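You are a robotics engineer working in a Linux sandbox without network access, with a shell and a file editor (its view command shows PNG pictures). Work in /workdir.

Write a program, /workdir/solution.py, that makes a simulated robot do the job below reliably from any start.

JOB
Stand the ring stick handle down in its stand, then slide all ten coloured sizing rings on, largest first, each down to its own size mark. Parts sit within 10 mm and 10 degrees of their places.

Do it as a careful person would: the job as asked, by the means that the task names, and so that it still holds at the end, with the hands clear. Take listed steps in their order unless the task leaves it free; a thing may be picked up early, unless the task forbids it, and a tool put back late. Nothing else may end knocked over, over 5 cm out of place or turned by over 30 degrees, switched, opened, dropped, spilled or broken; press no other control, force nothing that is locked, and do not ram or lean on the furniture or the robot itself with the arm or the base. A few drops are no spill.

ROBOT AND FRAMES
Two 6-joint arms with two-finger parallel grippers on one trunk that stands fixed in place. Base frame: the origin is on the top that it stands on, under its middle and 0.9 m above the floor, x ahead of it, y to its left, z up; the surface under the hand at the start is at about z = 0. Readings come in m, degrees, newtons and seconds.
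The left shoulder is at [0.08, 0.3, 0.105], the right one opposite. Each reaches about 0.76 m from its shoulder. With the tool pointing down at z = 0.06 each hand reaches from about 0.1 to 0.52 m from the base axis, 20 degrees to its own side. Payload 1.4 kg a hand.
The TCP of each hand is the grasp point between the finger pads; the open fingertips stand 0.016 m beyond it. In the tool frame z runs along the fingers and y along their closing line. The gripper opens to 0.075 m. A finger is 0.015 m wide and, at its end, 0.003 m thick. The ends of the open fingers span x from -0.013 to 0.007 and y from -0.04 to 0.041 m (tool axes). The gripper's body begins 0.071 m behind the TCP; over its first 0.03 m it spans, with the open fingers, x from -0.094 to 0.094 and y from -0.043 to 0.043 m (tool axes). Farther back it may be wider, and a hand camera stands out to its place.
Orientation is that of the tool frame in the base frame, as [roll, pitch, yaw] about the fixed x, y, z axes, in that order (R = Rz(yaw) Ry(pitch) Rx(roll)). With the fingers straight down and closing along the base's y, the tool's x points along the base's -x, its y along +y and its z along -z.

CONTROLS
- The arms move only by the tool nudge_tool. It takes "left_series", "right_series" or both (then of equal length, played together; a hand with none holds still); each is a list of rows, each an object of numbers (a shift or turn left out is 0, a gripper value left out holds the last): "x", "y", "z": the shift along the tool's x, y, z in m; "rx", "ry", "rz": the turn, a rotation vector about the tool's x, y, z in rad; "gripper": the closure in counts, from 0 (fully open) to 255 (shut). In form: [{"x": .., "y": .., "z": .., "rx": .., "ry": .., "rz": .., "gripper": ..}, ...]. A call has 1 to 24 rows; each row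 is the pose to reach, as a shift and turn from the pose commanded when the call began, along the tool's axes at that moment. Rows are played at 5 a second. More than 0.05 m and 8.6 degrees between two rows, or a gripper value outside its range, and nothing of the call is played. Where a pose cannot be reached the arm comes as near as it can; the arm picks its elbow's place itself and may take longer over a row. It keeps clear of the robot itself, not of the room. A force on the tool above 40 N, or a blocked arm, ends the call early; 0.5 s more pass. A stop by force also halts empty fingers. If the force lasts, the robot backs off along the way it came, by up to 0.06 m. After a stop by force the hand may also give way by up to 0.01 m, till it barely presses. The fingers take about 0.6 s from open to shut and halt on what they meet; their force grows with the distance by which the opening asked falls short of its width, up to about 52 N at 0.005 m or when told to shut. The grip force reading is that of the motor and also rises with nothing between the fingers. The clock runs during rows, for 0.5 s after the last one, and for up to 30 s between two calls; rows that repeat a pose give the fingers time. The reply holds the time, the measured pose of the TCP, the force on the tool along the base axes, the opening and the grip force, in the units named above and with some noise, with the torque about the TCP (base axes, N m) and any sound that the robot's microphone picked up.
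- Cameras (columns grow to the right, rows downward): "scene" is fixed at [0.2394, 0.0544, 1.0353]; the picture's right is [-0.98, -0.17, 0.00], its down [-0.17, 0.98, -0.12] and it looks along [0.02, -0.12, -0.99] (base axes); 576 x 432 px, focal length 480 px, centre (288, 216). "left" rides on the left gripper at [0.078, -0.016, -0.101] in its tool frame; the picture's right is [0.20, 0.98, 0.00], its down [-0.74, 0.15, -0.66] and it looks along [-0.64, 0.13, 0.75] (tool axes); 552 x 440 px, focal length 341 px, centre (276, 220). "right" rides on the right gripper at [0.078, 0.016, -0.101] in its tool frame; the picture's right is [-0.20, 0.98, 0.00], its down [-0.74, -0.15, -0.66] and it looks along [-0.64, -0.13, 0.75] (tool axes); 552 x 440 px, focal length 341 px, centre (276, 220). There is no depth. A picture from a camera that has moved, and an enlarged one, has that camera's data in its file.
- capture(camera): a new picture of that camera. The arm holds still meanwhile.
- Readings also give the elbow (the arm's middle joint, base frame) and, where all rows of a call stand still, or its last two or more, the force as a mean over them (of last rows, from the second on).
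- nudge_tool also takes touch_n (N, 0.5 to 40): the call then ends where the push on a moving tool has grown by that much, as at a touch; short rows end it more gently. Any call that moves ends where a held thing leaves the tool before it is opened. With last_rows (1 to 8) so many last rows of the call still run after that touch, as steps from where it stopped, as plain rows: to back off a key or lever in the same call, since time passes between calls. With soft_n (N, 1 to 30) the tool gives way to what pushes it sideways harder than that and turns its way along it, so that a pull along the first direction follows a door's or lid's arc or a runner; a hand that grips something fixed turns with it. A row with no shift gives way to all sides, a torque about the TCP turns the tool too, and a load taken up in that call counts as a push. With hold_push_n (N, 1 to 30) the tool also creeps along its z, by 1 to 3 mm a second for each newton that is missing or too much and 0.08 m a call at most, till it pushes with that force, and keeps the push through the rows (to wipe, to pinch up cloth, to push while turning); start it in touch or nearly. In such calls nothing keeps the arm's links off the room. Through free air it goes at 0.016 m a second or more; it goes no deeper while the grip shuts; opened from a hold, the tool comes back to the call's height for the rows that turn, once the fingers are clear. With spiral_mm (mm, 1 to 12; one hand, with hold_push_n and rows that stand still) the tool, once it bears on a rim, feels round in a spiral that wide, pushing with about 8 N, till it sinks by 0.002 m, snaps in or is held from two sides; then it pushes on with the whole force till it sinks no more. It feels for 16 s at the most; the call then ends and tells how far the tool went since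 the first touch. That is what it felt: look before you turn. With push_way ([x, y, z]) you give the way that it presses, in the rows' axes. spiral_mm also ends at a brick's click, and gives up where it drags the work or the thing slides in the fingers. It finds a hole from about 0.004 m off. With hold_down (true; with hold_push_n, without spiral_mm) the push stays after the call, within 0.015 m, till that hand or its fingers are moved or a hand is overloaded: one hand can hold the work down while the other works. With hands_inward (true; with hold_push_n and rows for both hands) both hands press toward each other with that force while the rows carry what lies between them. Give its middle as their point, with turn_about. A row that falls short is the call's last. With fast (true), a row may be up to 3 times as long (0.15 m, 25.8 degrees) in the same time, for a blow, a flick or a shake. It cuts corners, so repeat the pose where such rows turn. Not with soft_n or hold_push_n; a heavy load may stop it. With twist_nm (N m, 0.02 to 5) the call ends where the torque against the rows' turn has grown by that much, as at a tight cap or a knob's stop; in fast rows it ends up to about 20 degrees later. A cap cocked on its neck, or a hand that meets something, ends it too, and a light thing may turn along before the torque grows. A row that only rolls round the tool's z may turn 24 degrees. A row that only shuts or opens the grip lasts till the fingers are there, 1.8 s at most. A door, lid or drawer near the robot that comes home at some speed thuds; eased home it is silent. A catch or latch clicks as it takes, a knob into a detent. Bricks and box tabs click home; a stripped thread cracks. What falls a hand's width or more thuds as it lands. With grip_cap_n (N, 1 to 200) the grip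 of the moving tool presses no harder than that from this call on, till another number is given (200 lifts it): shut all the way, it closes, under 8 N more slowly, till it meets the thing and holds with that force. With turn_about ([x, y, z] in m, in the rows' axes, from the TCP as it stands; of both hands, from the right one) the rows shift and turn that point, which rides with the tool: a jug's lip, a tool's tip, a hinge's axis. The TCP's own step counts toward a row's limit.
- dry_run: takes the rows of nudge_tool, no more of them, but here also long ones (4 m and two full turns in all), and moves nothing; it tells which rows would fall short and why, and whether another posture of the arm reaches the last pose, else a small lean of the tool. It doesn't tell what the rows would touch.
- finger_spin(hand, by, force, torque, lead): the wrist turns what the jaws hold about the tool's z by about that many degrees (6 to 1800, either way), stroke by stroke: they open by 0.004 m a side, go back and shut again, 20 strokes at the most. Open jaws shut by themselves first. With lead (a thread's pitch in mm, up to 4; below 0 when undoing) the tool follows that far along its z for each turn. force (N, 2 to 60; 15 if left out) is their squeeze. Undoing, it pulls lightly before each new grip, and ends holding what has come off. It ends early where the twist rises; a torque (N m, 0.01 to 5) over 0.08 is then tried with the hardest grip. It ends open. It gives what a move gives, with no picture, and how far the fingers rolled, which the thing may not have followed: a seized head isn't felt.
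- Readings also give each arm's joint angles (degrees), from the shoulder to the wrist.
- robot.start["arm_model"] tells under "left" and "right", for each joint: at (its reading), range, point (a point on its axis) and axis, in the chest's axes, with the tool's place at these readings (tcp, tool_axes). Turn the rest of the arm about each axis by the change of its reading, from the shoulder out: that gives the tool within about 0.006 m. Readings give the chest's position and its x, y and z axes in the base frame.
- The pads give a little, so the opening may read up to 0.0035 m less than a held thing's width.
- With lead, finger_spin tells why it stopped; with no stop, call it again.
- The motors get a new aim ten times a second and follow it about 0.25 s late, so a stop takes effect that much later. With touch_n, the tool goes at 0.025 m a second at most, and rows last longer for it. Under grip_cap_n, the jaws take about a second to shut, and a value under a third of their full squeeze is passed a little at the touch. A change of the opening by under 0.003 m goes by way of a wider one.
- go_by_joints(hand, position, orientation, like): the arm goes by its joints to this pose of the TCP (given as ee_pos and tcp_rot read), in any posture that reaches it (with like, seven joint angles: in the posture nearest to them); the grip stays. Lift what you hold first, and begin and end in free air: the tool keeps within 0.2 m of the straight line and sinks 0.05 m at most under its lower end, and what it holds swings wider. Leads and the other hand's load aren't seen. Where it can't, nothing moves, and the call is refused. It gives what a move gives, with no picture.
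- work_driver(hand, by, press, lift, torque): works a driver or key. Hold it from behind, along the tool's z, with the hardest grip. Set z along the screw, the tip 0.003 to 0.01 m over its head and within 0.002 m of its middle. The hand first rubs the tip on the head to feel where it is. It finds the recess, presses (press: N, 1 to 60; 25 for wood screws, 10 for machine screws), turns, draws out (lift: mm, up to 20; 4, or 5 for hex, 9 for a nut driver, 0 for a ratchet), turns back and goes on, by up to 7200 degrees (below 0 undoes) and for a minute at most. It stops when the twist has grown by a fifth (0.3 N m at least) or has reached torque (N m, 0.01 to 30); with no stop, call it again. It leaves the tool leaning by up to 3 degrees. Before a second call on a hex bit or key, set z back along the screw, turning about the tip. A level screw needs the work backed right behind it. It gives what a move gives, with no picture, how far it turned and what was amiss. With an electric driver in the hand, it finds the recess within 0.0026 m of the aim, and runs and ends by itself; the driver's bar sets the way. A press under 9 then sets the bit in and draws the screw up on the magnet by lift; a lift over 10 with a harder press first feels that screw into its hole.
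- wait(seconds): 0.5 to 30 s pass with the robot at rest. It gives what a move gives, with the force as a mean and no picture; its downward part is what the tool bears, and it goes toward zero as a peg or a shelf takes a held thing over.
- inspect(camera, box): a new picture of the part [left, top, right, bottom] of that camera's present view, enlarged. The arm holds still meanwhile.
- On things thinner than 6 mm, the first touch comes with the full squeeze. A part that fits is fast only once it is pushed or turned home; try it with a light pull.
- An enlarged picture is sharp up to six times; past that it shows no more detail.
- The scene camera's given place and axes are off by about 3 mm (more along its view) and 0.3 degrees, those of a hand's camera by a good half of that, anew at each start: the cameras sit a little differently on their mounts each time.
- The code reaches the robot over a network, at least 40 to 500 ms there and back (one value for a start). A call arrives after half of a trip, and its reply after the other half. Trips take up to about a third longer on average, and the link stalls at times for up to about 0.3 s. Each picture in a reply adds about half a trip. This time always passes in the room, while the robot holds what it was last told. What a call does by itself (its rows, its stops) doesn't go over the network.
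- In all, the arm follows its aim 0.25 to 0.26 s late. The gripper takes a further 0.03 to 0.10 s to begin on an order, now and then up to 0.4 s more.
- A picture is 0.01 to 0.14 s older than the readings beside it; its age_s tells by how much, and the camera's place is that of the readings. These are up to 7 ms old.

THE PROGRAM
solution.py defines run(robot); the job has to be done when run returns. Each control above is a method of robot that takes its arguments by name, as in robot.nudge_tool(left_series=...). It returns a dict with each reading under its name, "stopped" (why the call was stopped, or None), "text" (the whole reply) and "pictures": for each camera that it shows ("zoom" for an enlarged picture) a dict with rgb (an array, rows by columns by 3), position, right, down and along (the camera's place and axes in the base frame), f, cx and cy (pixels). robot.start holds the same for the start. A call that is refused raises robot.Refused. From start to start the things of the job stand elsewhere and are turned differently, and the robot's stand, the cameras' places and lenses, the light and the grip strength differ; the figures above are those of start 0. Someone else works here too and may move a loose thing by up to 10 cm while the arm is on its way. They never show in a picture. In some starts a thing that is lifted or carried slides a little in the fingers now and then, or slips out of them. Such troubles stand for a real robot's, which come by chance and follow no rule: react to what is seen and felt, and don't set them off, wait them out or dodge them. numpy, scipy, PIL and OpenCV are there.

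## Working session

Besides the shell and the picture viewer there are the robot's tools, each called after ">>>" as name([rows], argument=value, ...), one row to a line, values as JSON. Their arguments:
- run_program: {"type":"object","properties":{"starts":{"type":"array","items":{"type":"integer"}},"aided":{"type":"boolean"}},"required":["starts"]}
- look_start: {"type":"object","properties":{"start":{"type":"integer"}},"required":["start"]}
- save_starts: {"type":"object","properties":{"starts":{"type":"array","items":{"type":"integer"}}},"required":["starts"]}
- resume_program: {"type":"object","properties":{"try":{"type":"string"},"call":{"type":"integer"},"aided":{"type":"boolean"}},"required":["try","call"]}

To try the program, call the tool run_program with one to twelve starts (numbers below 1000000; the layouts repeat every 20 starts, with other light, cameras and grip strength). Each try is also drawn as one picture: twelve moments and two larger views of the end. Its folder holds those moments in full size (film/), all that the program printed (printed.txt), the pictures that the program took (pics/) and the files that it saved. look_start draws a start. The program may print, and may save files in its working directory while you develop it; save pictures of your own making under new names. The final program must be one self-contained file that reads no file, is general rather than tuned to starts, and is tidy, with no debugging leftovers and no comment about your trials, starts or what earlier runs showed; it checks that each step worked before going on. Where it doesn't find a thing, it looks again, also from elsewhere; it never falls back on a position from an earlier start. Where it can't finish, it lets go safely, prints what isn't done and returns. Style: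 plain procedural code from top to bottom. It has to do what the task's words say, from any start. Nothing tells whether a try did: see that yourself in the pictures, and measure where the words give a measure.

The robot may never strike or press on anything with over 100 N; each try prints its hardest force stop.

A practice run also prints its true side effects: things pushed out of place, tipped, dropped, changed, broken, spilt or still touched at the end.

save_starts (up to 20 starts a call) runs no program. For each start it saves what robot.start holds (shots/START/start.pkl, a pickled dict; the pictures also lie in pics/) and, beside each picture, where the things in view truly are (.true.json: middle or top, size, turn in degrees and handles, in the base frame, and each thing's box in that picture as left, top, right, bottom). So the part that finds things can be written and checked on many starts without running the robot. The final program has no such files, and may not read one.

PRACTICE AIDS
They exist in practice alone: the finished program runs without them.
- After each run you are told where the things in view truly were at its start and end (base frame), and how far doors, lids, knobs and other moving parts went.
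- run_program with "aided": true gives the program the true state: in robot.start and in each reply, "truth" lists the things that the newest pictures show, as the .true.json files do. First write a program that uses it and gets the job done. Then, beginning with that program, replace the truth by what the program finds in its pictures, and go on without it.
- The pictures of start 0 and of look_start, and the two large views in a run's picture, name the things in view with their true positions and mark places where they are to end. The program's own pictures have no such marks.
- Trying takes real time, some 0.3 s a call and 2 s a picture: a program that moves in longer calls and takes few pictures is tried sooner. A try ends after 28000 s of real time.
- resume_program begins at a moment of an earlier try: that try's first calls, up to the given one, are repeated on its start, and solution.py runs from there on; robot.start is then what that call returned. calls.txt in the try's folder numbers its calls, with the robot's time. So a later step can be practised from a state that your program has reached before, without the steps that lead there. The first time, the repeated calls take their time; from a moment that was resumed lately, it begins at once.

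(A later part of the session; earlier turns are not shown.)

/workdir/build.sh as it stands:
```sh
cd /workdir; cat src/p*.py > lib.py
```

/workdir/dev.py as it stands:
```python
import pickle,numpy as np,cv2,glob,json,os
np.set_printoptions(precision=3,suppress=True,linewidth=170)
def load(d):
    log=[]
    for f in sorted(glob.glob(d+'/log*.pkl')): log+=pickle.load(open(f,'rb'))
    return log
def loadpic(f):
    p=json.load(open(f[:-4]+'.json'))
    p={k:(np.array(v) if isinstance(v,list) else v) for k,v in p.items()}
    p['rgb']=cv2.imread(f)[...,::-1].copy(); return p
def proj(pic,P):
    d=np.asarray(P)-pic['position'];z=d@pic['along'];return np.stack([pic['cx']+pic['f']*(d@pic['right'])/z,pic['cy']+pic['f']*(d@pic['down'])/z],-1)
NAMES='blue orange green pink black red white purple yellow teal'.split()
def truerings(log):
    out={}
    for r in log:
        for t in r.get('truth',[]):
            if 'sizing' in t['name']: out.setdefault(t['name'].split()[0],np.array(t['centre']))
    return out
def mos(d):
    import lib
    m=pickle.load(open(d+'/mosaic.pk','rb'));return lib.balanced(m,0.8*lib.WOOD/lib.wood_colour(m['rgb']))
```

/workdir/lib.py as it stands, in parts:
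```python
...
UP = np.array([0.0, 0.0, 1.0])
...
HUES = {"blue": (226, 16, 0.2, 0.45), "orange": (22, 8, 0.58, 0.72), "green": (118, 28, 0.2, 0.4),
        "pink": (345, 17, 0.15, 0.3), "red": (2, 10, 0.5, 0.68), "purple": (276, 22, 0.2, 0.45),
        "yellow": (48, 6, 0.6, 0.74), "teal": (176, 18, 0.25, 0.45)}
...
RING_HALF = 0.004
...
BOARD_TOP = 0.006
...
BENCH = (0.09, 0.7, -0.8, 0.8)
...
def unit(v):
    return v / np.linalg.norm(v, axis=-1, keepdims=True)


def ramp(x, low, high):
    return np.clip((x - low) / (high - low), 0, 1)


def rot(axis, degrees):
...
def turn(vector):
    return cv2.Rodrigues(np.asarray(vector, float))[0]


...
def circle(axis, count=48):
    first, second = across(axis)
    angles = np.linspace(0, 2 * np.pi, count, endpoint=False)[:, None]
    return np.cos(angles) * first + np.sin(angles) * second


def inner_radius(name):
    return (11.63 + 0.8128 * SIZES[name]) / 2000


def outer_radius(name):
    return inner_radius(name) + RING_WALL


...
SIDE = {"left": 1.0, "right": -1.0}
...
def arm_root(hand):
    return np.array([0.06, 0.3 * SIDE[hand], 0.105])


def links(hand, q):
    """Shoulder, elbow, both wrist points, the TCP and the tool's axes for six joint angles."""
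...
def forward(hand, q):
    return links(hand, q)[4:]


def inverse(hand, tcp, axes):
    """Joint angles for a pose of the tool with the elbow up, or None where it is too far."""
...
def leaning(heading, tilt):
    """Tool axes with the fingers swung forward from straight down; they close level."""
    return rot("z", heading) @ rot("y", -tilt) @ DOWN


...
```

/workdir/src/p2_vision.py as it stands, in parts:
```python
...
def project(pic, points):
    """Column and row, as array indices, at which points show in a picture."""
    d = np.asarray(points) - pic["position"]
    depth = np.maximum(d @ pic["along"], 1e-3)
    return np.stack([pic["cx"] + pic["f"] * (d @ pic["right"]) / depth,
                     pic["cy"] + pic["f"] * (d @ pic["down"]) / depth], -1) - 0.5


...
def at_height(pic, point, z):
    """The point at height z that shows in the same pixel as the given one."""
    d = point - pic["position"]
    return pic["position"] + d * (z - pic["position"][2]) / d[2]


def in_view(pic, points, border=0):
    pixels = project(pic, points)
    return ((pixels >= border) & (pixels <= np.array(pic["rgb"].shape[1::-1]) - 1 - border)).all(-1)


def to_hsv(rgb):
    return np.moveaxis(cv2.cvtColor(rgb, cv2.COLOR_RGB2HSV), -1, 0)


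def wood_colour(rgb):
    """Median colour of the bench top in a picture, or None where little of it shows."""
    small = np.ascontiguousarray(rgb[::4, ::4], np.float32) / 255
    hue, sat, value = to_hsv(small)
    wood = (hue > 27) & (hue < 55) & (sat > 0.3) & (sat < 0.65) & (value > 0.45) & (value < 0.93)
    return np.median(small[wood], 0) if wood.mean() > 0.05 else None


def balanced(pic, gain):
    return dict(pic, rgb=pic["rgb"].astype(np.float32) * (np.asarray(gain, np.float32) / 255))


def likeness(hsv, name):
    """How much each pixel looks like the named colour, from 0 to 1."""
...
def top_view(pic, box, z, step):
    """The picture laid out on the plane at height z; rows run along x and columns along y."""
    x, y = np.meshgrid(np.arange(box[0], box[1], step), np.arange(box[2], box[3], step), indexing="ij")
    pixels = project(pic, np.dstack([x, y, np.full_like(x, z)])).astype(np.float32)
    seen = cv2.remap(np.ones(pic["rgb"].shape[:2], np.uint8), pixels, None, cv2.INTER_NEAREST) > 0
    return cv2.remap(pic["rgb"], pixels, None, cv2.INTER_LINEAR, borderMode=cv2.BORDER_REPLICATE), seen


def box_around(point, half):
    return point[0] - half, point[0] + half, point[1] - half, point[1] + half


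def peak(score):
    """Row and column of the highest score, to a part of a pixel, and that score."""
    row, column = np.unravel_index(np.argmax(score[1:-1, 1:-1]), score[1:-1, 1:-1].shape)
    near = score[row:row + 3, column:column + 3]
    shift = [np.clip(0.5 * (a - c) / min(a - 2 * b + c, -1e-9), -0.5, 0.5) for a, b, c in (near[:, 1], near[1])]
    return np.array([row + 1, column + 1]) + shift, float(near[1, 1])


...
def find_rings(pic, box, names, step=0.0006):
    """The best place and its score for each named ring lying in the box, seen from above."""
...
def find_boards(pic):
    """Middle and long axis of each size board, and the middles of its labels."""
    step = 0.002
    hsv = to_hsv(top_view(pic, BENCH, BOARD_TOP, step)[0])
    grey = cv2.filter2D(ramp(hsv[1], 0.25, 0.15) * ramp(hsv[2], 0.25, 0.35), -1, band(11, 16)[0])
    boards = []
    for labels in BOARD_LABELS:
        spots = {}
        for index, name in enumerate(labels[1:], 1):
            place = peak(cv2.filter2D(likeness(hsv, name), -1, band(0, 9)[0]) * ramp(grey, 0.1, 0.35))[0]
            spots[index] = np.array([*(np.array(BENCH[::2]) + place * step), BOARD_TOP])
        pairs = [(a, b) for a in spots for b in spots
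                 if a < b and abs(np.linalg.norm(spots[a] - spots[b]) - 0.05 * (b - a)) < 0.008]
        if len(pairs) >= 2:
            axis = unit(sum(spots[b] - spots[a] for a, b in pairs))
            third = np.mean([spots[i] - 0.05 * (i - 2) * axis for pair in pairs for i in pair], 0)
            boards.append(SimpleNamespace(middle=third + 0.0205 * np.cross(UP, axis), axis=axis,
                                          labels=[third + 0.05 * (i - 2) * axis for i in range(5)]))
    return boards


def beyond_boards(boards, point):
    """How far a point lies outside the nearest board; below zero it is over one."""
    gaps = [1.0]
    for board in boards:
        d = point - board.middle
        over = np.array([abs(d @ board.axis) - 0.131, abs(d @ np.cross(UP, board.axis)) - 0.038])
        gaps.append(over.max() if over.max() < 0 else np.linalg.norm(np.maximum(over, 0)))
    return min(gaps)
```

```bash
cd /workdir; sed -i 's/third + 0.0205/third + 0.0235/; s/- 0.131, abs/- 0.132, abs/' src/p2_vision.py; cat >> src/p2_vision.py <<'EOF'
def resting_place(pic, boards, top):
    """Middle of a ring seen from above, which lies on the bench, on a board or across its edge."""
    raised = ramp(beyond_boards(boards, top), 0.011, 0.001) * BOARD_TOP
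    return at_height(pic, top, 2 * RING_HALF + raised) - RING_HALF * UP


def ring_outline(pic, name, centre, axis):
    """A ring's outer outline and the near rim of its bore, as pixels."""
    round_ = circle(axis)
    heights = np.array([-1, -0.85, -0.5, 0, 0.5, 0.85, 1]) * RING_HALF
    radii = outer_radius(name) - np.array([1.1, 0.55, 0.16, 0, 0.16, 0.55, 1.1]) / 1000
    skin = centre + heights[:, None, None] * axis + radii[:, None, None] * round_
    near = np.sign((pic["position"] - centre) @ axis) * RING_HALF
    outline = cv2.convexHull(project(pic, skin.reshape(-1, 3)).astype(np.float32))[:, 0]
    return outline, project(pic, centre + near * axis + (inner_radius(name) + 0.0002) * round_)


def match_ring(pic, name, centre, reach, axis=UP):
    """The pixel within reach of the expected one where the ring's painted shape fits best, and a score."""
    expected = project(pic, centre)
    outline, bore = ring_outline(pic, name, centre, axis)
    half = int(1.2 * abs(outline - expected).max() + 2)
    left, top = np.maximum(expected - reach - half, 0).astype(int)
    right, bottom = np.maximum(expected + reach + half + 2, 0).astype(int)
    crop = pic["rgb"][top:bottom, left:right]
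    if min(crop.shape[:2]) < 2 * half + 4:
        return expected, 0.0
    mask = np.zeros((8 * half + 4,) * 2, np.uint8)
    for shape, value in ((outline, 255), (bore, 0)):
        cv2.fillConvexPoly(mask, np.int32(((shape - expected + half + 0.5) * 4 - 0.5) * 16), value, 8, 4)
    mask = cv2.resize(mask, None, fx=0.25, fy=0.25, interpolation=cv2.INTER_AREA).astype(np.float32) / 255
    like = likeness(to_hsv(np.ascontiguousarray(crop)), name).astype(np.float32)
    scores = cv2.matchTemplate(like, mask / mask.sum() - (1 - mask) / (1 - mask).sum(), cv2.TM_CCORR)
    place, score = peak(scores)
    return place[::-1] + (left + half, top + half), score if score >= scores.max() else 0.0


def match_label(pic, patch, point, reach):
    """The pixel at which a label, cut from the view from above, shows in this picture, and a score."""
    step = 0.001
    box = box_around(point, len(patch) * step / 2 + reach)
    rgb, seen = top_view(pic, box, BOARD_TOP, step)
    scores = cv2.matchTemplate(rgb, patch, cv2.TM_CCOEFF_NORMED)
    whole = cv2.matchTemplate(seen.astype(np.float32), np.ones(patch.shape[:2], np.float32), cv2.TM_CCORR)
    place, score = peak(scores)
    if whole[tuple(np.round(place).astype(int))] < 0.9 * patch[..., 0].size or score < scores.max():
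        score = 0.0
    return project(pic, point + [*(place * step - reach), 0]), score


EOF
sh build.sh; cat > cal2.py <<'EOF'
from dev import *
from lib import *
import time
def J(r,h): return np.array(r[h+'_joint angles'])[[0,1,3,4,5,6]]
def mount0(h):
    s=SIDE[h];a=unit(np.array([-.6428,.1333*s,.7544]));r=np.array([.2031*s,.9792,0]);r=unit(r-a*(a@r));return np.array([.0778,-.0161*s,-.1012]),np.c_[r,np.cross(a,r),a]
def grav(h,q):
    sh,el,kn,wr,p,R=links(h,q);ax=rot('z',-SIDE[h]*q[0])[:,1];out=np.cross(ax,UP)
    g=wr+.06*R[:,2];ms=[(1.2,(sh+el)/2),(.9,(el+kn)/2),(.85,(kn+3*wr)/4),(.6,g)]
    return 9.8*np.array([0]+[sum(m*(c-o)@out for m,c in ms[i:]) for i,o in enumerate((sh,el,kn))]+[0,0])
def campose(h,x,v):
    p,R=forward(h,v['q']+x[:6]+x[6:12]*v['g']+x[12:18]*v['s']);mp,mR=mount0(h)
    B=turn(np.radians([x[27],x[28],0]));o=arm_root(h);p=B@(p-o)+o+x[24:27]/1e3;R=B@R
    return p+R@(mp+x[18:21]/1e3),R@mR@turn(np.radians(x[21:24])),p,R
def withpose(pic,C,M): return dict(pic,position=C,right=M[:,0],down=M[:,1],along=M[:,2])
def fit(h,V,x,sig,mean,scale):
    ii=sig>0
    def res(y,pr=True):
        z=mean.copy();z[ii]=y;o=[]
        for v in V:
            if not v['obs']: continue
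            C,M=campose(h,z,v)[:2];P=np.array([a[0] for a in v['obs']]);P=P+(P-[.3,0,0])*[1,1,0]*z[29]/100
            o.append((project(withpose(v['pic'],C,M),P)-[a[1] for a in v['obs']]).ravel())
        o=np.concatenate(o)
        return np.r_[np.sign(o)*np.sqrt(np.log1p((o/scale)**2))*1.5,(y-mean[ii])/sig[ii]] if pr else o
    y=least_squares(res,x[ii],max_nfev=15,diff_step=None).x;z=mean.copy();z[ii]=y;return z,res(y,False)
if __name__=='__main__':
  D={}
  for d in sorted(glob.glob('runs/005_*')):
    log=load(d);m=pickle.load(open(d+'/mosaic.pk','rb'));w=wood_colour(m['rgb']);m=balanced(m,[.8/w[0]]*3)
    f=find_rings(m,BENCH,NAMES);b=find_boards(m);rings={n:resting_place(m,b,f[n][0]) for n in NAMES}
    labels=[(p,cv2.resize(top_view(m,(p[0]-.02025,p[0]+.01974,p[1]-.02025,p[1]+.01974),.006,.0005)[0],None,fx=.5,fy=.5,interpolation=cv2.INTER_AREA)) for x in b for p in x.labels]
    T=truerings(log);off=np.median([rings[n]-T[n] for n in NAMES],0)*[1,1,0]
    for h in SIDE:
        V=[dict(q=J(r,h),g=grav(h,J(r,h)),s=np.clip((J(r,h)-r['cmd'])/.3,-1,1),cmd=r['cmd'],pic=balanced(r['pictures'][h],[1,1,1])) for r in log if r['kind']=='view' and r['hand']==h]
        x=np.zeros(30);sig=np.r_[[2.5]*6,[0]*18,[12]*3,0,0,0]
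        for reach,sc in ((50,6),(20,2),(8,.7)):
            for v in V:
                pic=withpose(v['pic'],*campose(h,x,v)[:2]);v['obs']=[]
                for n,P in rings.items():
                    if in_view(pic,P,-10) and np.linalg.norm(P-pic['position'])<.75:
                        px,s=match_ring(pic,n,P,reach)
                        if s>.3 and (n in HUES or reach<10): v['obs'].append((P,px,n))
                for P,patch in labels:
                    dist=np.linalg.norm(P-pic['position'])
                    if in_view(pic,P,-10) and pic['position'][2]>.4*dist:
                        px,s=match_label(pic,patch,P,round(reach/341*dist*1.2,3))
                        if s>.75: v['obs'].append((P,px,'L'))
            x,r=fit(h,V,x,sig,np.zeros(30),sc)
        print(d[-2:],h,[len(v['obs']) for v in V],'%.2f %.2f'%(np.median(abs(r)),np.percentile(abs(r),90)),flush=True)
        for v in V: v['pic']=dict(v['pic'],rgb=None)
        D[d[-2:],h]=V,off,x
  pickle.dump(D,open('cal.pkl','wb'))
EOF
python3 cal2.py | tail -6
cat > cal3.py <<'EOF'
from cal2 import *
np.set_printoptions(precision=2,suppress=True,linewidth=200)
D=pickle.load(open('cal.pkl','rb'));X=[];RR=[]
for (st,h),(V,off,x) in D.items():
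    prev=np.array([0,-10,85,80,90,0.])
    for v in V: v['s']=-np.clip((v['cmd']-prev)/2,-1,1);prev=v['cmd']
    sig=np.r_[[2.5]*6,0,.3,.5,1,0,0,[.3]*6,[1.5]*3,[.2]*3,[12]*3,1,1,.7]
    x,r=fit(h,V,x,sig,np.zeros(30),.7);x[24:27]-=off*1e3;X.append(x)
    q=np.array([.5,25,75,80,89,1.]);v=dict(q=q,g=grav(h,q),s=0*q)
    print(st,h[0],'%.2f %.2f'%(np.median(abs(r)),np.percentile(abs(r),90)),x[:6],x[24:30],'home err',((campose(h,x,v)[2]-forward(h,q)[0])*1e3).round())
print(np.mean(X,0).reshape(5,6));print(np.std(X,0).reshape(5,6))
EOF
python3 cal3.py
```

```text
33 left [1, 8, 1, 6, 6, 4, 0, 3, 10, 3, 0, 3, 0, 5, 3, 3] 0.81 2.79
33 right [2, 12, 2, 5, 3, 1, 0, 3, 5, 0, 1, 1, 0, 4, 3, 2] 0.97 3.25
34 left [2, 13, 3, 9, 9, 7, 2, 10, 7, 7, 1, 6, 1, 9, 7, 7] 1.03 3.93
34 right [9, 12, 3, 5, 6, 4, 1, 10, 7, 7, 1, 6, 1, 9, 3, 8] 1.06 3.85
37 left [5, 14, 1, 10, 9, 5, 3, 8, 4, 5, 2, 5, 3, 5, 7, 5] 0.95 3.59
37 right [4, 11, 2, 5, 3, 4, 0, 7, 4, 2, 0, 2, 0, 8, 1, 3] 0.82 4.28
22 l 0.26 1.07 [-0.02  0.39 -3.52  1.31 -0.77  0.56] [ 0.45  2.89 -5.09  0.68 -0.04 -0.6 ] home err [3. 0. 0.]
22 r 0.20 0.55 [ 0.49 -0.05 -0.82  1.34  1.15 -3.38] [ 5.89  2.68 -0.88 -0.01 -0.35  0.05] home err [ 1. -0.  1.]
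23 l 0.28 1.05 [ 0.07 -0.2  -0.02 -3.35 -0.41  1.35] [-12.86   3.88   0.28   0.35  -0.34   0.72] home err [2. 1. 1.]
23 r 0.31 1.05 [ 0.54  0.69 -1.74 -2.    2.57 -4.13] [-12.64   3.42  -1.26  -0.04  -0.37   0.7 ] home err [ 1. -4.  1.]
24 l 0.36 1.13 [-0.49  0.28 -0.27  0.39 -2.06  1.22] [ 3.94  4.72 -1.21  0.17 -0.59  0.64] home err [ 1.  1. -1.]
24 r 0.24 1.08 [-0.06 -0.56  0.27  2.61 -0.15  2.72] [13.35 -2.04 -4.03 -0.26 -0.03  0.11] home err [ 0.  0. -4.]
26 l 0.21 0.82 [ 0.27 -0.38 -1.72  0.37 -0.02 -0.12] [ 1.4   1.51 -5.7   0.15  0.13  0.11] home err [ 3. -0. -2.]
26 r 0.30 1.37 [ 0.49  0.92 -1.66  2.52  1.71  1.57] [ 7.31 -0.29 -6.56 -0.51 -0.4   0.52] home err [ 2. -1. -1.]
27 l 0.25 0.70 [ 0.22 -0.45  0.83 -1.5  -0.21 -0.51] [-2.25  2.71  1.63  0.54  0.11  0.42] home err [ 2.  1. -1.]
27 r 0.19 1.38 [-0.67 -0.17  0.91  0.75 -1.49 -1.03] [ 1.84  1.54 -3.03 -0.51 -0.92 -0.2 ] home err [-2.  1.  1.]
29 l 0.28 0.96 [ 0.53 -0.95 -2.06  3.57  1.88 -0.86] [ 10.72  -2.05 -11.6    0.21   0.13  -0.44] home err [-1.  1. -4.]
29 r 0.31 0.92 [ 0.09  1.87 -0.41 -0.68 -0.7  -1.  ] [-1.6  -2.13  3.82  0.02 -1.75  0.21] home err [ 1. -0.  3.]
30 l 0.16 0.82 [ 0.12  1.1  -1.1   1.08 -0.12 -0.61] [ 2.52  1.89 -1.8   0.15 -1.23  0.49] home err [1. 1. 3.]
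30 r 0.30 2.02 [-0.4   0.19  0.7   0.48 -1.41  2.33] [ 3.99 -4.72  2.27 -0.12 -0.04  0.31] home err [ 2. -1.  0.]
33 l 0.32 0.94 [ 0.6   2.41 -2.24 -0.79  0.05  0.88] [-3.18  6.59 -1.06 -0.24 -1.12  1.43] home err [ 4.  2. -2.]
33 r 0.29 1.55 [-0.1   0.84 -0.41 -1.63 -0.18  0.83] [-9.44 -2.76  0.86  0.12 -0.5   0.85] home err [ 1. -2.  0.]
34 l 0.35 0.99 [ 0.87  0.33 -2.59  3.28  1.46  2.52] [14.8   3.63 -9.2  -0.3  -0.74  1.12] home err [ 3.  1. -4.]
34 r 0.40 1.49 [-0.29 -0.66 -2.13  1.9  -0.37  0.06] [ 4.79  0.63 -7.55 -0.77 -0.14  0.52] home err [1. 0. 1.]
37 l 0.26 0.91 [ 0.67  0.49 -1.34  2.55  1.56  0.39] [10.36  2.35 -1.6  -0.23 -0.69  1.01] home err [-0.  3. -0.]
37 r 0.26 1.40 [-0.28  0.09 -0.66 -1.95 -1.88  1.22] [-6.92 -4.48  3.83 -0.81 -0.38  0.76] home err [2. 1. 4.]
[[ 0.13  0.31 -1.    0.51  0.03  0.2 ]
 [ 0.    0.02  0.12  0.24  0.    0.  ]
 [ 0.15 -0.02 -0.09  0.01  0.14  0.09]
 [ 0.02 -0.22 -0.7  -0.09  0.    0.01]
 [ 1.62  1.   -2.39 -0.07 -0.46  0.44]]
[[0.41 0.82 1.19 1.9  1.27 1.72]
 [0.   0.03 0.16 0.26 0.   0.  ]
 [0.03 0.1  0.07 0.04 0.07 0.04]
 [1.13 1.29 1.31 0.21 0.08 0.1 ]
 [7.75 3.05 4.1  0.38 0.49 0.5 ]]
```

```bash
cd /workdir; cat > t.py <<'EOF'
from cal2 import *
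for h in SIDE:
  ref=None
  for st in range(0,20,2):
    s=pickle.load(open(f'shots/{st}/start.pkl','rb'));p=s['pictures'][h];im=p['rgb'].astype('f4')
    m=ramp(im[...,0]-im[...,2],50,20).astype('f4')
    if ref is None: ref=m
    o=[]
    for (x,y) in (((178,142),(370,180)) if h=='left' else ((184,186),(376,152))):
        pl,sc=peak(cv2.matchTemplate(m[y-30:y+60,x-40:x+40],ref[y-10:y+40,x-20:x+20],cv2.TM_CCOEFF_NORMED));o+=list(pl[::-1]-20)
    R=Rotation.from_euler('xyz',s[h+'_tcp_rot'],degrees=True).as_matrix();w=s[h+'_width']/2+.001
    print(h,st,np.round(o,1),project(p,np.array(s[h+'_ee_pos'])+np.array([[.0065,-.0385,.016],[.0065,.0385,.016]])@R.T).ravel().round(1))
EOF
python3 t.py
```

```text
left 0 [ 0. -0. -0.  0.] [181.9 150.5 370.1 184. ]
left 2 [ 2.1 17.7 -0.3 14.7] [178.8 146.2 367.2 179.9]
left 4 [8.7 7.5 2.1 1.7] [181.8 148.1 370.6 181.8]
left 6 [ 2.6 14.   0.9  9.8] [180.4 146.3 369.4 179.8]
left 8 [1.2 9.6 3.1 5.5] [183.1 147.2 371.3 181.1]
left 10 [ 2.1 13.1 -4.   6.3] [179.7 148.6 367.2 182.1]
left 12 [ 2.  11.4  3.2  7.2] [179.  147.1 367.3 181. ]
left 14 [ 7.9 13.7  5.3  6.2] [182.  146.9 370.6 180.9]
left 16 [-0.7  7.1  0.3  1.7] [179.2 148.3 367.6 181.7]
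left 18 [ 1.5 17.  -1.7 10.8] [180.8 145.9 369.6 179.4]
right 0 [0. 0. 0. 0.] [181.8 183.3 370.6 149.9]
right 2 [ 0.4 -3.7 -1.9 -4. ] [179.7 182.7 368.8 149.2]
right 4 [ 2.2 -3.6 -3.8 -2.2] [180.2 179.5 370.7 145.6]
right 6 [-2.  -4.  -0.6 -4.5] [179.6 181.7 368.9 147.7]
right 8 [-2.1  3.  -2.1  3.4] [183.3 180.8 373.4 147.3]
right 10 [-1.6 -0.6 -4.9  0.1] [181.5 184.1 370.1 151. ]
right 12 [-0.3 -0.4 -3.3  1.2] [178.9 183.8 367.7 150.8]
right 14 [ 0.1 -1.1 -3.1 -0.1] [181.9 180.4 372.2 146.7]
right 16 [ 2.2 -2.1 -4.  -0.9] [180.2 184.6 368.8 151.4]
right 18 [ 0.4 -3.5  1.9 -5. ] [180.  181.2 369.5 147. ]
```

```bash
cd /workdir; cat > e3.py <<'EOF'
import pickle
warnings.simplefilter('ignore')
def run(robot):
    h='left';cmd={};log=[]
    def Q(r):
        return inverse(h,np.array(r[h+'_ee_pos']),Rotation.from_euler('xyz',r[h+'_tcp_rot'],degrees=True).as_matrix())
    def play(qs,tag,**k):
        p0,R0=forward(h,cmd[h])
        rows=[dict(zip(('x','y','z','rx','ry','rz'),map(float,np.r_[R0.T@(p-p0),Rotation.from_matrix(R0.T@R).as_rotvec()]))) for p,R in [forward(h,q) for q in qs]]
        r=robot.nudge_tool(**{h+'_series':rows},**k);cmd[h]=qs[-1];log.append((tag,r['clock'],qs[-1],Q(r),r[h+'_force']));return Q(r)
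    q=inverse(h,np.array([.33,.05,.3]),leaning(-45,48));p,R=forward(h,q)
    robot.go_by_joints(hand=h,position=list(map(float,p)),orientation=list(map(float,Rotation.from_matrix(R).as_euler('xyz',degrees=True))));cmd[h]=q
    play([q-3]*3,'a')
    for s in list(np.arange(-2.7,2,.3))+list(np.arange(1.5,-3,-.3)): play([q+s]*2,'step')
    for i in range(5): play([cmd[h]]*10,'hold')
    rng=np.random.default_rng(0)
    B=np.array([.45,.75,1.05,.85,.9,.85])
    for tag,amps in (('d1',[1.5,-1.4,1.3,-1.2,1.1,-1,.9,-.8,.6,-.4,0]),('d2',[1.3,1.3,-1.15,-1.15,1,1,-.85,-.85,.7,.7,-.5,-.5,0]),('d3',[2.2,-2.05,1.9,-1.75,1.6,-1.45,1.3,-1.15,1,-.85,.7,-.5,0]),('ff',[1,1,1,1,0])):
        for i in range(10):
            t=q+rng.uniform(-2,2,6);s=np.sign(t-log[-1][3])
            play([t+s*B*.8]+[t+s*B*a for a in amps],tag)
    pickle.dump(log,open('log.pkl','wb'))
EOF
cat lib.py e3.py > solution.py
```

```text
(no output)
```

>>> run_program(starts=[0], aided=true)

```text
start 0: the program crashed; ended at 1 s after 2 calls; force stops 0; side effects: none; picture: runs/006_start0/film.png
truly, at the start (base frame, m): ring stick stand middle [0.35, 0.085, 0.03], turned -100.0 degrees; ring stick middle [0.487, -0.036, 0.01], turned 90.0 degrees; black sizing ring middle [0.453, 0.231, 0.004], turned 115.0 degrees; blue sizing ring middle [0.45, 0.179, 0.004], turned 158.0 degrees; purple sizing ring middle [0.459, 0.124, 0.004], turned 56.0 degrees; green sizing ring middle [0.21, 0.166, 0.01], turned 33.0 degrees; teal sizing ring middle [0.326, -0.147, 0.004], turned 75.0 degrees; white sizing ring middle [0.311, -0.078, 0.004], turned 143.0 degrees; orange sizing ring middle [0.489, -0.103, 0.004], turned 159.0 degrees; yellow sizing ring middle [0.325, -0.321, 0.004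], turned 13.0 degrees; red sizing ring middle [0.301, -0.006, 0.004], turned -164.0 degrees; pink sizing ring middle [0.244, -0.202, 0.01], turned -164.0 degrees; brass wire spool middle [0.502, 0.37, 0.011], turned -90.0 degrees; wire nippers handle middle [0.555, 0.276, 0.007], turned to 20.0 degrees (shut 20.0, open 0.0); wire nippers middle [0.575, 0.245, 0.007], turned -142.0 degrees; wrapped bead ring middle [0.455, 0.487, 0.004], turned -90.0 degrees
truly, at the end (base frame, m): ring stick middle [0.487, -0.036, 0.01], turned 90.0 degrees; black sizing ring middle [0.453, 0.231, 0.004], turned 115.0 degrees; blue sizing ring middle [0.45, 0.179, 0.004], turned 158.0 degrees; purple sizing ring middle [0.459, 0.124, 0.004], turned 56.0 degrees; teal sizing ring middle [0.326, -0.147, 0.004], turned 75.0 degrees; white sizing ring middle [0.311, -0.078, 0.004], turned 143.0 degrees; orange sizing ring middle [0.489, -0.103, 0.004], turned 159.0 degrees; yellow sizing ring middle [0.325, -0.321, 0.004], turned 13.0 degrees; red sizing ring middle [0.301, -0.006, 0.004], turned -164.0 degrees; pink sizing ring middle [0.244, -0.202, 0.01], turned -164.0 degrees; chain-nose pliers handle middle [0.584, -0.351, 0.005], turned to 34.0 degrees (shut 34.0, open 0.0); brass wire middle [0.575, -0.18, 0.001]; chain-nose pliers middle [0.585, -0.392, 0.005], turned -170.0 degrees; ring size board middle [0.21, -0.163, 0.003], turned -87.0 degrees; threaded bead middle [0.597, -0.094, 0.003], turned -8.0 degrees; ring size board middle [0.21, 0.155, 0.003], turned -100.0 degrees
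truly, parts that move: wire nippers handle turns from 20 (shut) to 0 (open) degrees: 20 at the start, 20 to 20 on the way, 20 at the end; chain-nose pliers handle turns from 34 (shut) to 0 (open) degrees: 34 at the start, 34 to 34 on the way, 34 at the end
Traceback (most recent call last):
  File "solution.py", line 464, in run
    play([q-3]*3,'a')
    ~~~~^^^^^^^^^^^^^
  File "solution.py", line 461, in play
    r=robot.nudge_tool(**{h+'_series':rows},**k);cmd[h]=qs[-1];log.append((tag,r['clock'],qs[-1],Q(r),r[h+'_force']));return Q(r)
Refused: row 1 steps farther than a row can; nothing moved
```

```bash
cd /workdir; cat > t.py <<'EOF'
from cal2 import *
np.set_printoptions(precision=2,suppress=True,linewidth=200)
log=pickle.load(open('runs/006_start0/log.pkl','rb'));q0=log[0][2]+3;print(q0)
for tag,t,c,q,f in log:
    if tag in('step','hold'): print(tag,t,'%.1f'%(c-q0)[0],q-q0)
for k in ('d1','d2','d3','ff'):
    E=np.array([q-c for tag,t,c,q,f in log if tag==k]);P=np.array([forward('left',q)[0]-forward('left',c)[0] for tag,t,c,q,f in log if tag==k])*1e3
    print(k,E.mean(0),E.std(0),P.mean(0),P.std(0))
EOF
python3 t.py
```

```text
Traceback (most recent call last):
  File "/workdir/t.py", line 3, in <module>
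    log=pickle.load(open('runs/006_start0/log.pkl','rb'));q0=log[0][2]+3;print(q0)
                    ~~~~^^^^^^^^^^^^^^^^^^^^^^^^^^^^^^^^
FileNotFoundError: [Errno 2] No such file or directory: 'runs/006_start0/log.pkl'
```

```bash
cd /workdir; ls; ls runs src; cat src/p1_base.py; cat e3.py; cat t.py
```

```text
build.sh
cal.pkl
cal0.py
cal1.py
cal2.py
cal3.py
dev.py
e1.py
e2.py
e3.py
kin.py
kin0.py
lib.py
mont.py
pics
runs
shots
solution.py
src
start0
t.py
vis0.py
runs:
002_start0
003_start0
004_start0
004_start1
004_start7
005_start22
005_start23
005_start24
005_start26
005_start27
005_start29
005_start30
005_start33
005_start34
005_start37
006_start0

src:
p1_base.py
p2_vision.py
"""Stand the ring stick in its stand and slide the ten sizing rings on, largest first."""
import warnings
from types import SimpleNamespace

import cv2
import numpy as np
from scipy.ndimage import map_coordinates
from scipy.optimize import least_squares
from scipy.spatial.transform import Rotation

UP = np.array([0.0, 0.0, 1.0])

# The colour key on the size boards: ring colour -> ring size, largest first.
SIZES = {"blue": 13, "orange": 12, "green": 11, "pink": 10, "black": 9,
         "red": 8, "white": 7, "purple": 6, "yellow": 5, "teal": 4}
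# Hue, spread of hue, and the saturations over which a pixel comes to count as that colour.
HUES = {"blue": (226, 16, 0.2, 0.45), "orange": (22, 8, 0.58, 0.72), "green": (118, 28, 0.2, 0.4),
        "pink": (345, 17, 0.15, 0.3), "red": (2, 10, 0.5, 0.68), "purple": (276, 22, 0.2, 0.45),
        "yellow": (48, 6, 0.6, 0.74), "teal": (176, 18, 0.25, 0.45)}
WOOD = np.array([1.0, 0.83, 0.495])
RING_HALF = 0.004
RING_WALL = 0.00193
BOARD_TOP = 0.006
BOARD_LABELS = (("black", "blue", "purple", "green", "teal"), ("white", "orange", "yellow", "red", "pink"))
STICK_LENGTH = 0.29
COLLAR = 0.22
STAND_TOP = 0.06
STAND_RADIUS = 0.045
BENCH = (0.09, 0.7, -0.8, 0.8)


# ---------------------------------------------------------------- geometry

def unit(v):
    return v / np.linalg.norm(v, axis=-1, keepdims=True)


def ramp(x, low, high):
    return np.clip((x - low) / (high - low), 0, 1)


def rot(axis, degrees):
    c, s = np.cos(np.radians(degrees)), np.sin(np.radians(degrees))
    if axis == "x":
        return np.array([[1, 0, 0], [0, c, -s], [0, s, c]])
    if axis == "y":
        return np.array([[c, 0, s], [0, 1, 0], [-s, 0, c]])
    return np.array([[c, -s, 0], [s, c, 0], [0, 0, 1]])


def turn(vector):
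    return cv2.Rodrigues(np.asarray(vector, float))[0]


def angle_between(a, b):
    return np.degrees(np.arccos(np.clip(unit(a) @ unit(b), -1, 1)))


def across(axis):
    """Two unit vectors at right angles to the axis and to each other."""
    first = unit(np.cross(axis, np.eye(3)[np.argmin(abs(axis))]))
    return first, np.cross(axis, first)


def circle(axis, count=48):
    first, second = across(axis)
    angles = np.linspace(0, 2 * np.pi, count, endpoint=False)[:, None]
    return np.cos(angles) * first + np.sin(angles) * second


def inner_radius(name):
    return (11.63 + 0.8128 * SIZES[name]) / 2000


def outer_radius(name):
    return inner_radius(name) + RING_WALL


def stick_radius(from_tip):
    return np.minimum(0.0057 + 0.03 * from_tip, 0.0125)


def mark_depth(name):
    """Distance from the stick's tip to this ring's size mark."""
    return (inner_radius(name) - 0.0057) / 0.03


# ---------------------------------------------------------------- arm kinematics

SIDE = {"left": 1.0, "right": -1.0}
DOWN = np.diag([-1.0, 1.0, -1.0])
LIMITS = np.array([[-148, 173], [-88, 118], [16, 175], [-88, 88], [2, 178], [-118, 118]], float)
UPPER_ARM = 0.264
FOREARM = np.array([0.245, 0.0, 0.06])
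WRIST_LINK = 0.074
WRIST = np.array([-0.044, 0.0, -0.1663])


def arm_root(hand):
    return np.array([0.06, 0.3 * SIDE[hand], 0.105])


def links(hand, q):
    """Shoulder, elbow, both wrist points, the TCP and the tool's axes for six joint angles."""
    side = SIDE[hand]
    axes = rot("z", -side * q[0])
    shoulder = arm_root(hand) + 0.02 * axes[:, 0]
    axes = axes @ rot("y", q[1])
    elbow = shoulder + UPPER_ARM * axes[:, 2]
    axes = axes @ rot("y", q[2] - 90)
    knuckle = elbow + axes @ FOREARM
    axes = axes @ rot("y", q[3] - 90)
    wrist = knuckle - WRIST_LINK * axes[:, 2]
    axes = axes @ rot("x", side * (q[4] - 90)) @ rot("z", side * q[5]) @ DOWN
    return shoulder, elbow, knuckle, wrist, wrist - axes @ WRIST, axes


def forward(hand, q):
    return links(hand, q)[4:]


def inverse(hand, tcp, axes):
    """Joint angles for a pose of the tool with the elbow up, or None where it is too far."""
    side = SIDE[hand]
    wrist = tcp + axes @ WRIST - arm_root(hand)
    yaw = np.degrees(np.arctan2(wrist[1], wrist[0]))
    m = rot("z", -yaw) @ axes @ DOWN
    pitch = np.arctan2(m[0, 2], m[2, 2])
    swing = -np.degrees(np.arcsin(np.clip(m[1, 2], -1, 1)))
    roll = np.degrees(np.arctan2(m[1, 0], m[1, 1]))
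    out = np.hypot(wrist[0], wrist[1]) - 0.02 + WRIST_LINK * np.sin(pitch)
    rise = wrist[2] + WRIST_LINK * np.cos(pitch)
    fore = np.hypot(FOREARM[0], FOREARM[2])
    cosine = (out ** 2 + rise ** 2 - UPPER_ARM ** 2 - fore ** 2) / (2 * UPPER_ARM * fore)
    if abs(cosine) > 1:
        return None
    bend = np.arccos(cosine)
    shoulder = np.degrees(np.arctan2(out, rise) - np.arctan2(fore * np.sin(bend), UPPER_ARM + fore * cosine))
    elbow = np.degrees(bend + np.arctan2(FOREARM[2], FOREARM[0]))
    return np.array([-side * yaw, shoulder, elbow, np.degrees(pitch) + 180 - shoulder - elbow,
                     90 + side * swing, side * roll])


def joint_margin(q):
    return -99.0 if q is None else min((q - LIMITS[:, 0]).min(), (LIMITS[:, 1] - q).min())


def leaning(heading, tilt):
    """Tool axes with the fingers swung forward from straight down; they close level."""
    return rot("z", heading) @ rot("y", -tilt) @ DOWN


import pickle
warnings.simplefilter('ignore')
def run(robot):
    h='left';cmd={};log=[]
    def Q(r):
        return inverse(h,np.array(r[h+'_ee_pos']),Rotation.from_euler('xyz',r[h+'_tcp_rot'],degrees=True).as_matrix())
    def play(qs,tag,**k):
        p0,R0=forward(h,cmd[h])
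        rows=[dict(zip(('x','y','z','rx','ry','rz'),map(float,np.r_[R0.T@(p-p0),Rotation.from_matrix(R0.T@R).as_rotvec()]))) for p,R in [forward(h,q) for q in qs]]
        r=robot.nudge_tool(**{h+'_series':rows},**k);cmd[h]=qs[-1];log.append((tag,r['clock'],qs[-1],Q(r),r[h+'_force']));return Q(r)
    q=inverse(h,np.array([.33,.05,.3]),leaning(-45,48));p,R=forward(h,q)
    robot.go_by_joints(hand=h,position=list(map(float,p)),orientation=list(map(float,Rotation.from_matrix(R).as_euler('xyz',degrees=True))));cmd[h]=q
    play([q-3]*3,'a')
    for s in list(np.arange(-2.7,2,.3))+list(np.arange(1.5,-3,-.3)): play([q+s]*2,'step')
    for i in range(5): play([cmd[h]]*10,'hold')
    rng=np.random.default_rng(0)
    B=np.array([.45,.75,1.05,.85,.9,.85])
    for tag,amps in (('d1',[1.5,-1.4,1.3,-1.2,1.1,-1,.9,-.8,.6,-.4,0]),('d2',[1.3,1.3,-1.15,-1.15,1,1,-.85,-.85,.7,.7,-.5,-.5,0]),('d3',[2.2,-2.05,1.9,-1.75,1.6,-1.45,1.3,-1.15,1,-.85,.7,-.5,0]),('ff',[1,1,1,1,0])):
        for i in range(10):
            t=q+rng.uniform(-2,2,6);s=np.sign(t-log[-1][3])
            play([t+s*B*.8]+[t+s*B*a for a in amps],tag)
    pickle.dump(log,open('log.pkl','wb'))
from cal2 import *
np.set_printoptions(precision=2,suppress=True,linewidth=200)
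log=pickle.load(open('runs/006_start0/log.pkl','rb'));q0=log[0][2]+3;print(q0)
for tag,t,c,q,f in log:
    if tag in('step','hold'): print(tag,t,'%.1f'%(c-q0)[0],q-q0)
for k in ('d1','d2','d3','ff'):
    E=np.array([q-c for tag,t,c,q,f in log if tag==k]);P=np.array([forward('left',q)[0]-forward('left',c)[0] for tag,t,c,q,f in log if tag==k])*1e3
    print(k,E.mean(0),E.std(0),P.mean(0),P.std(0))
```

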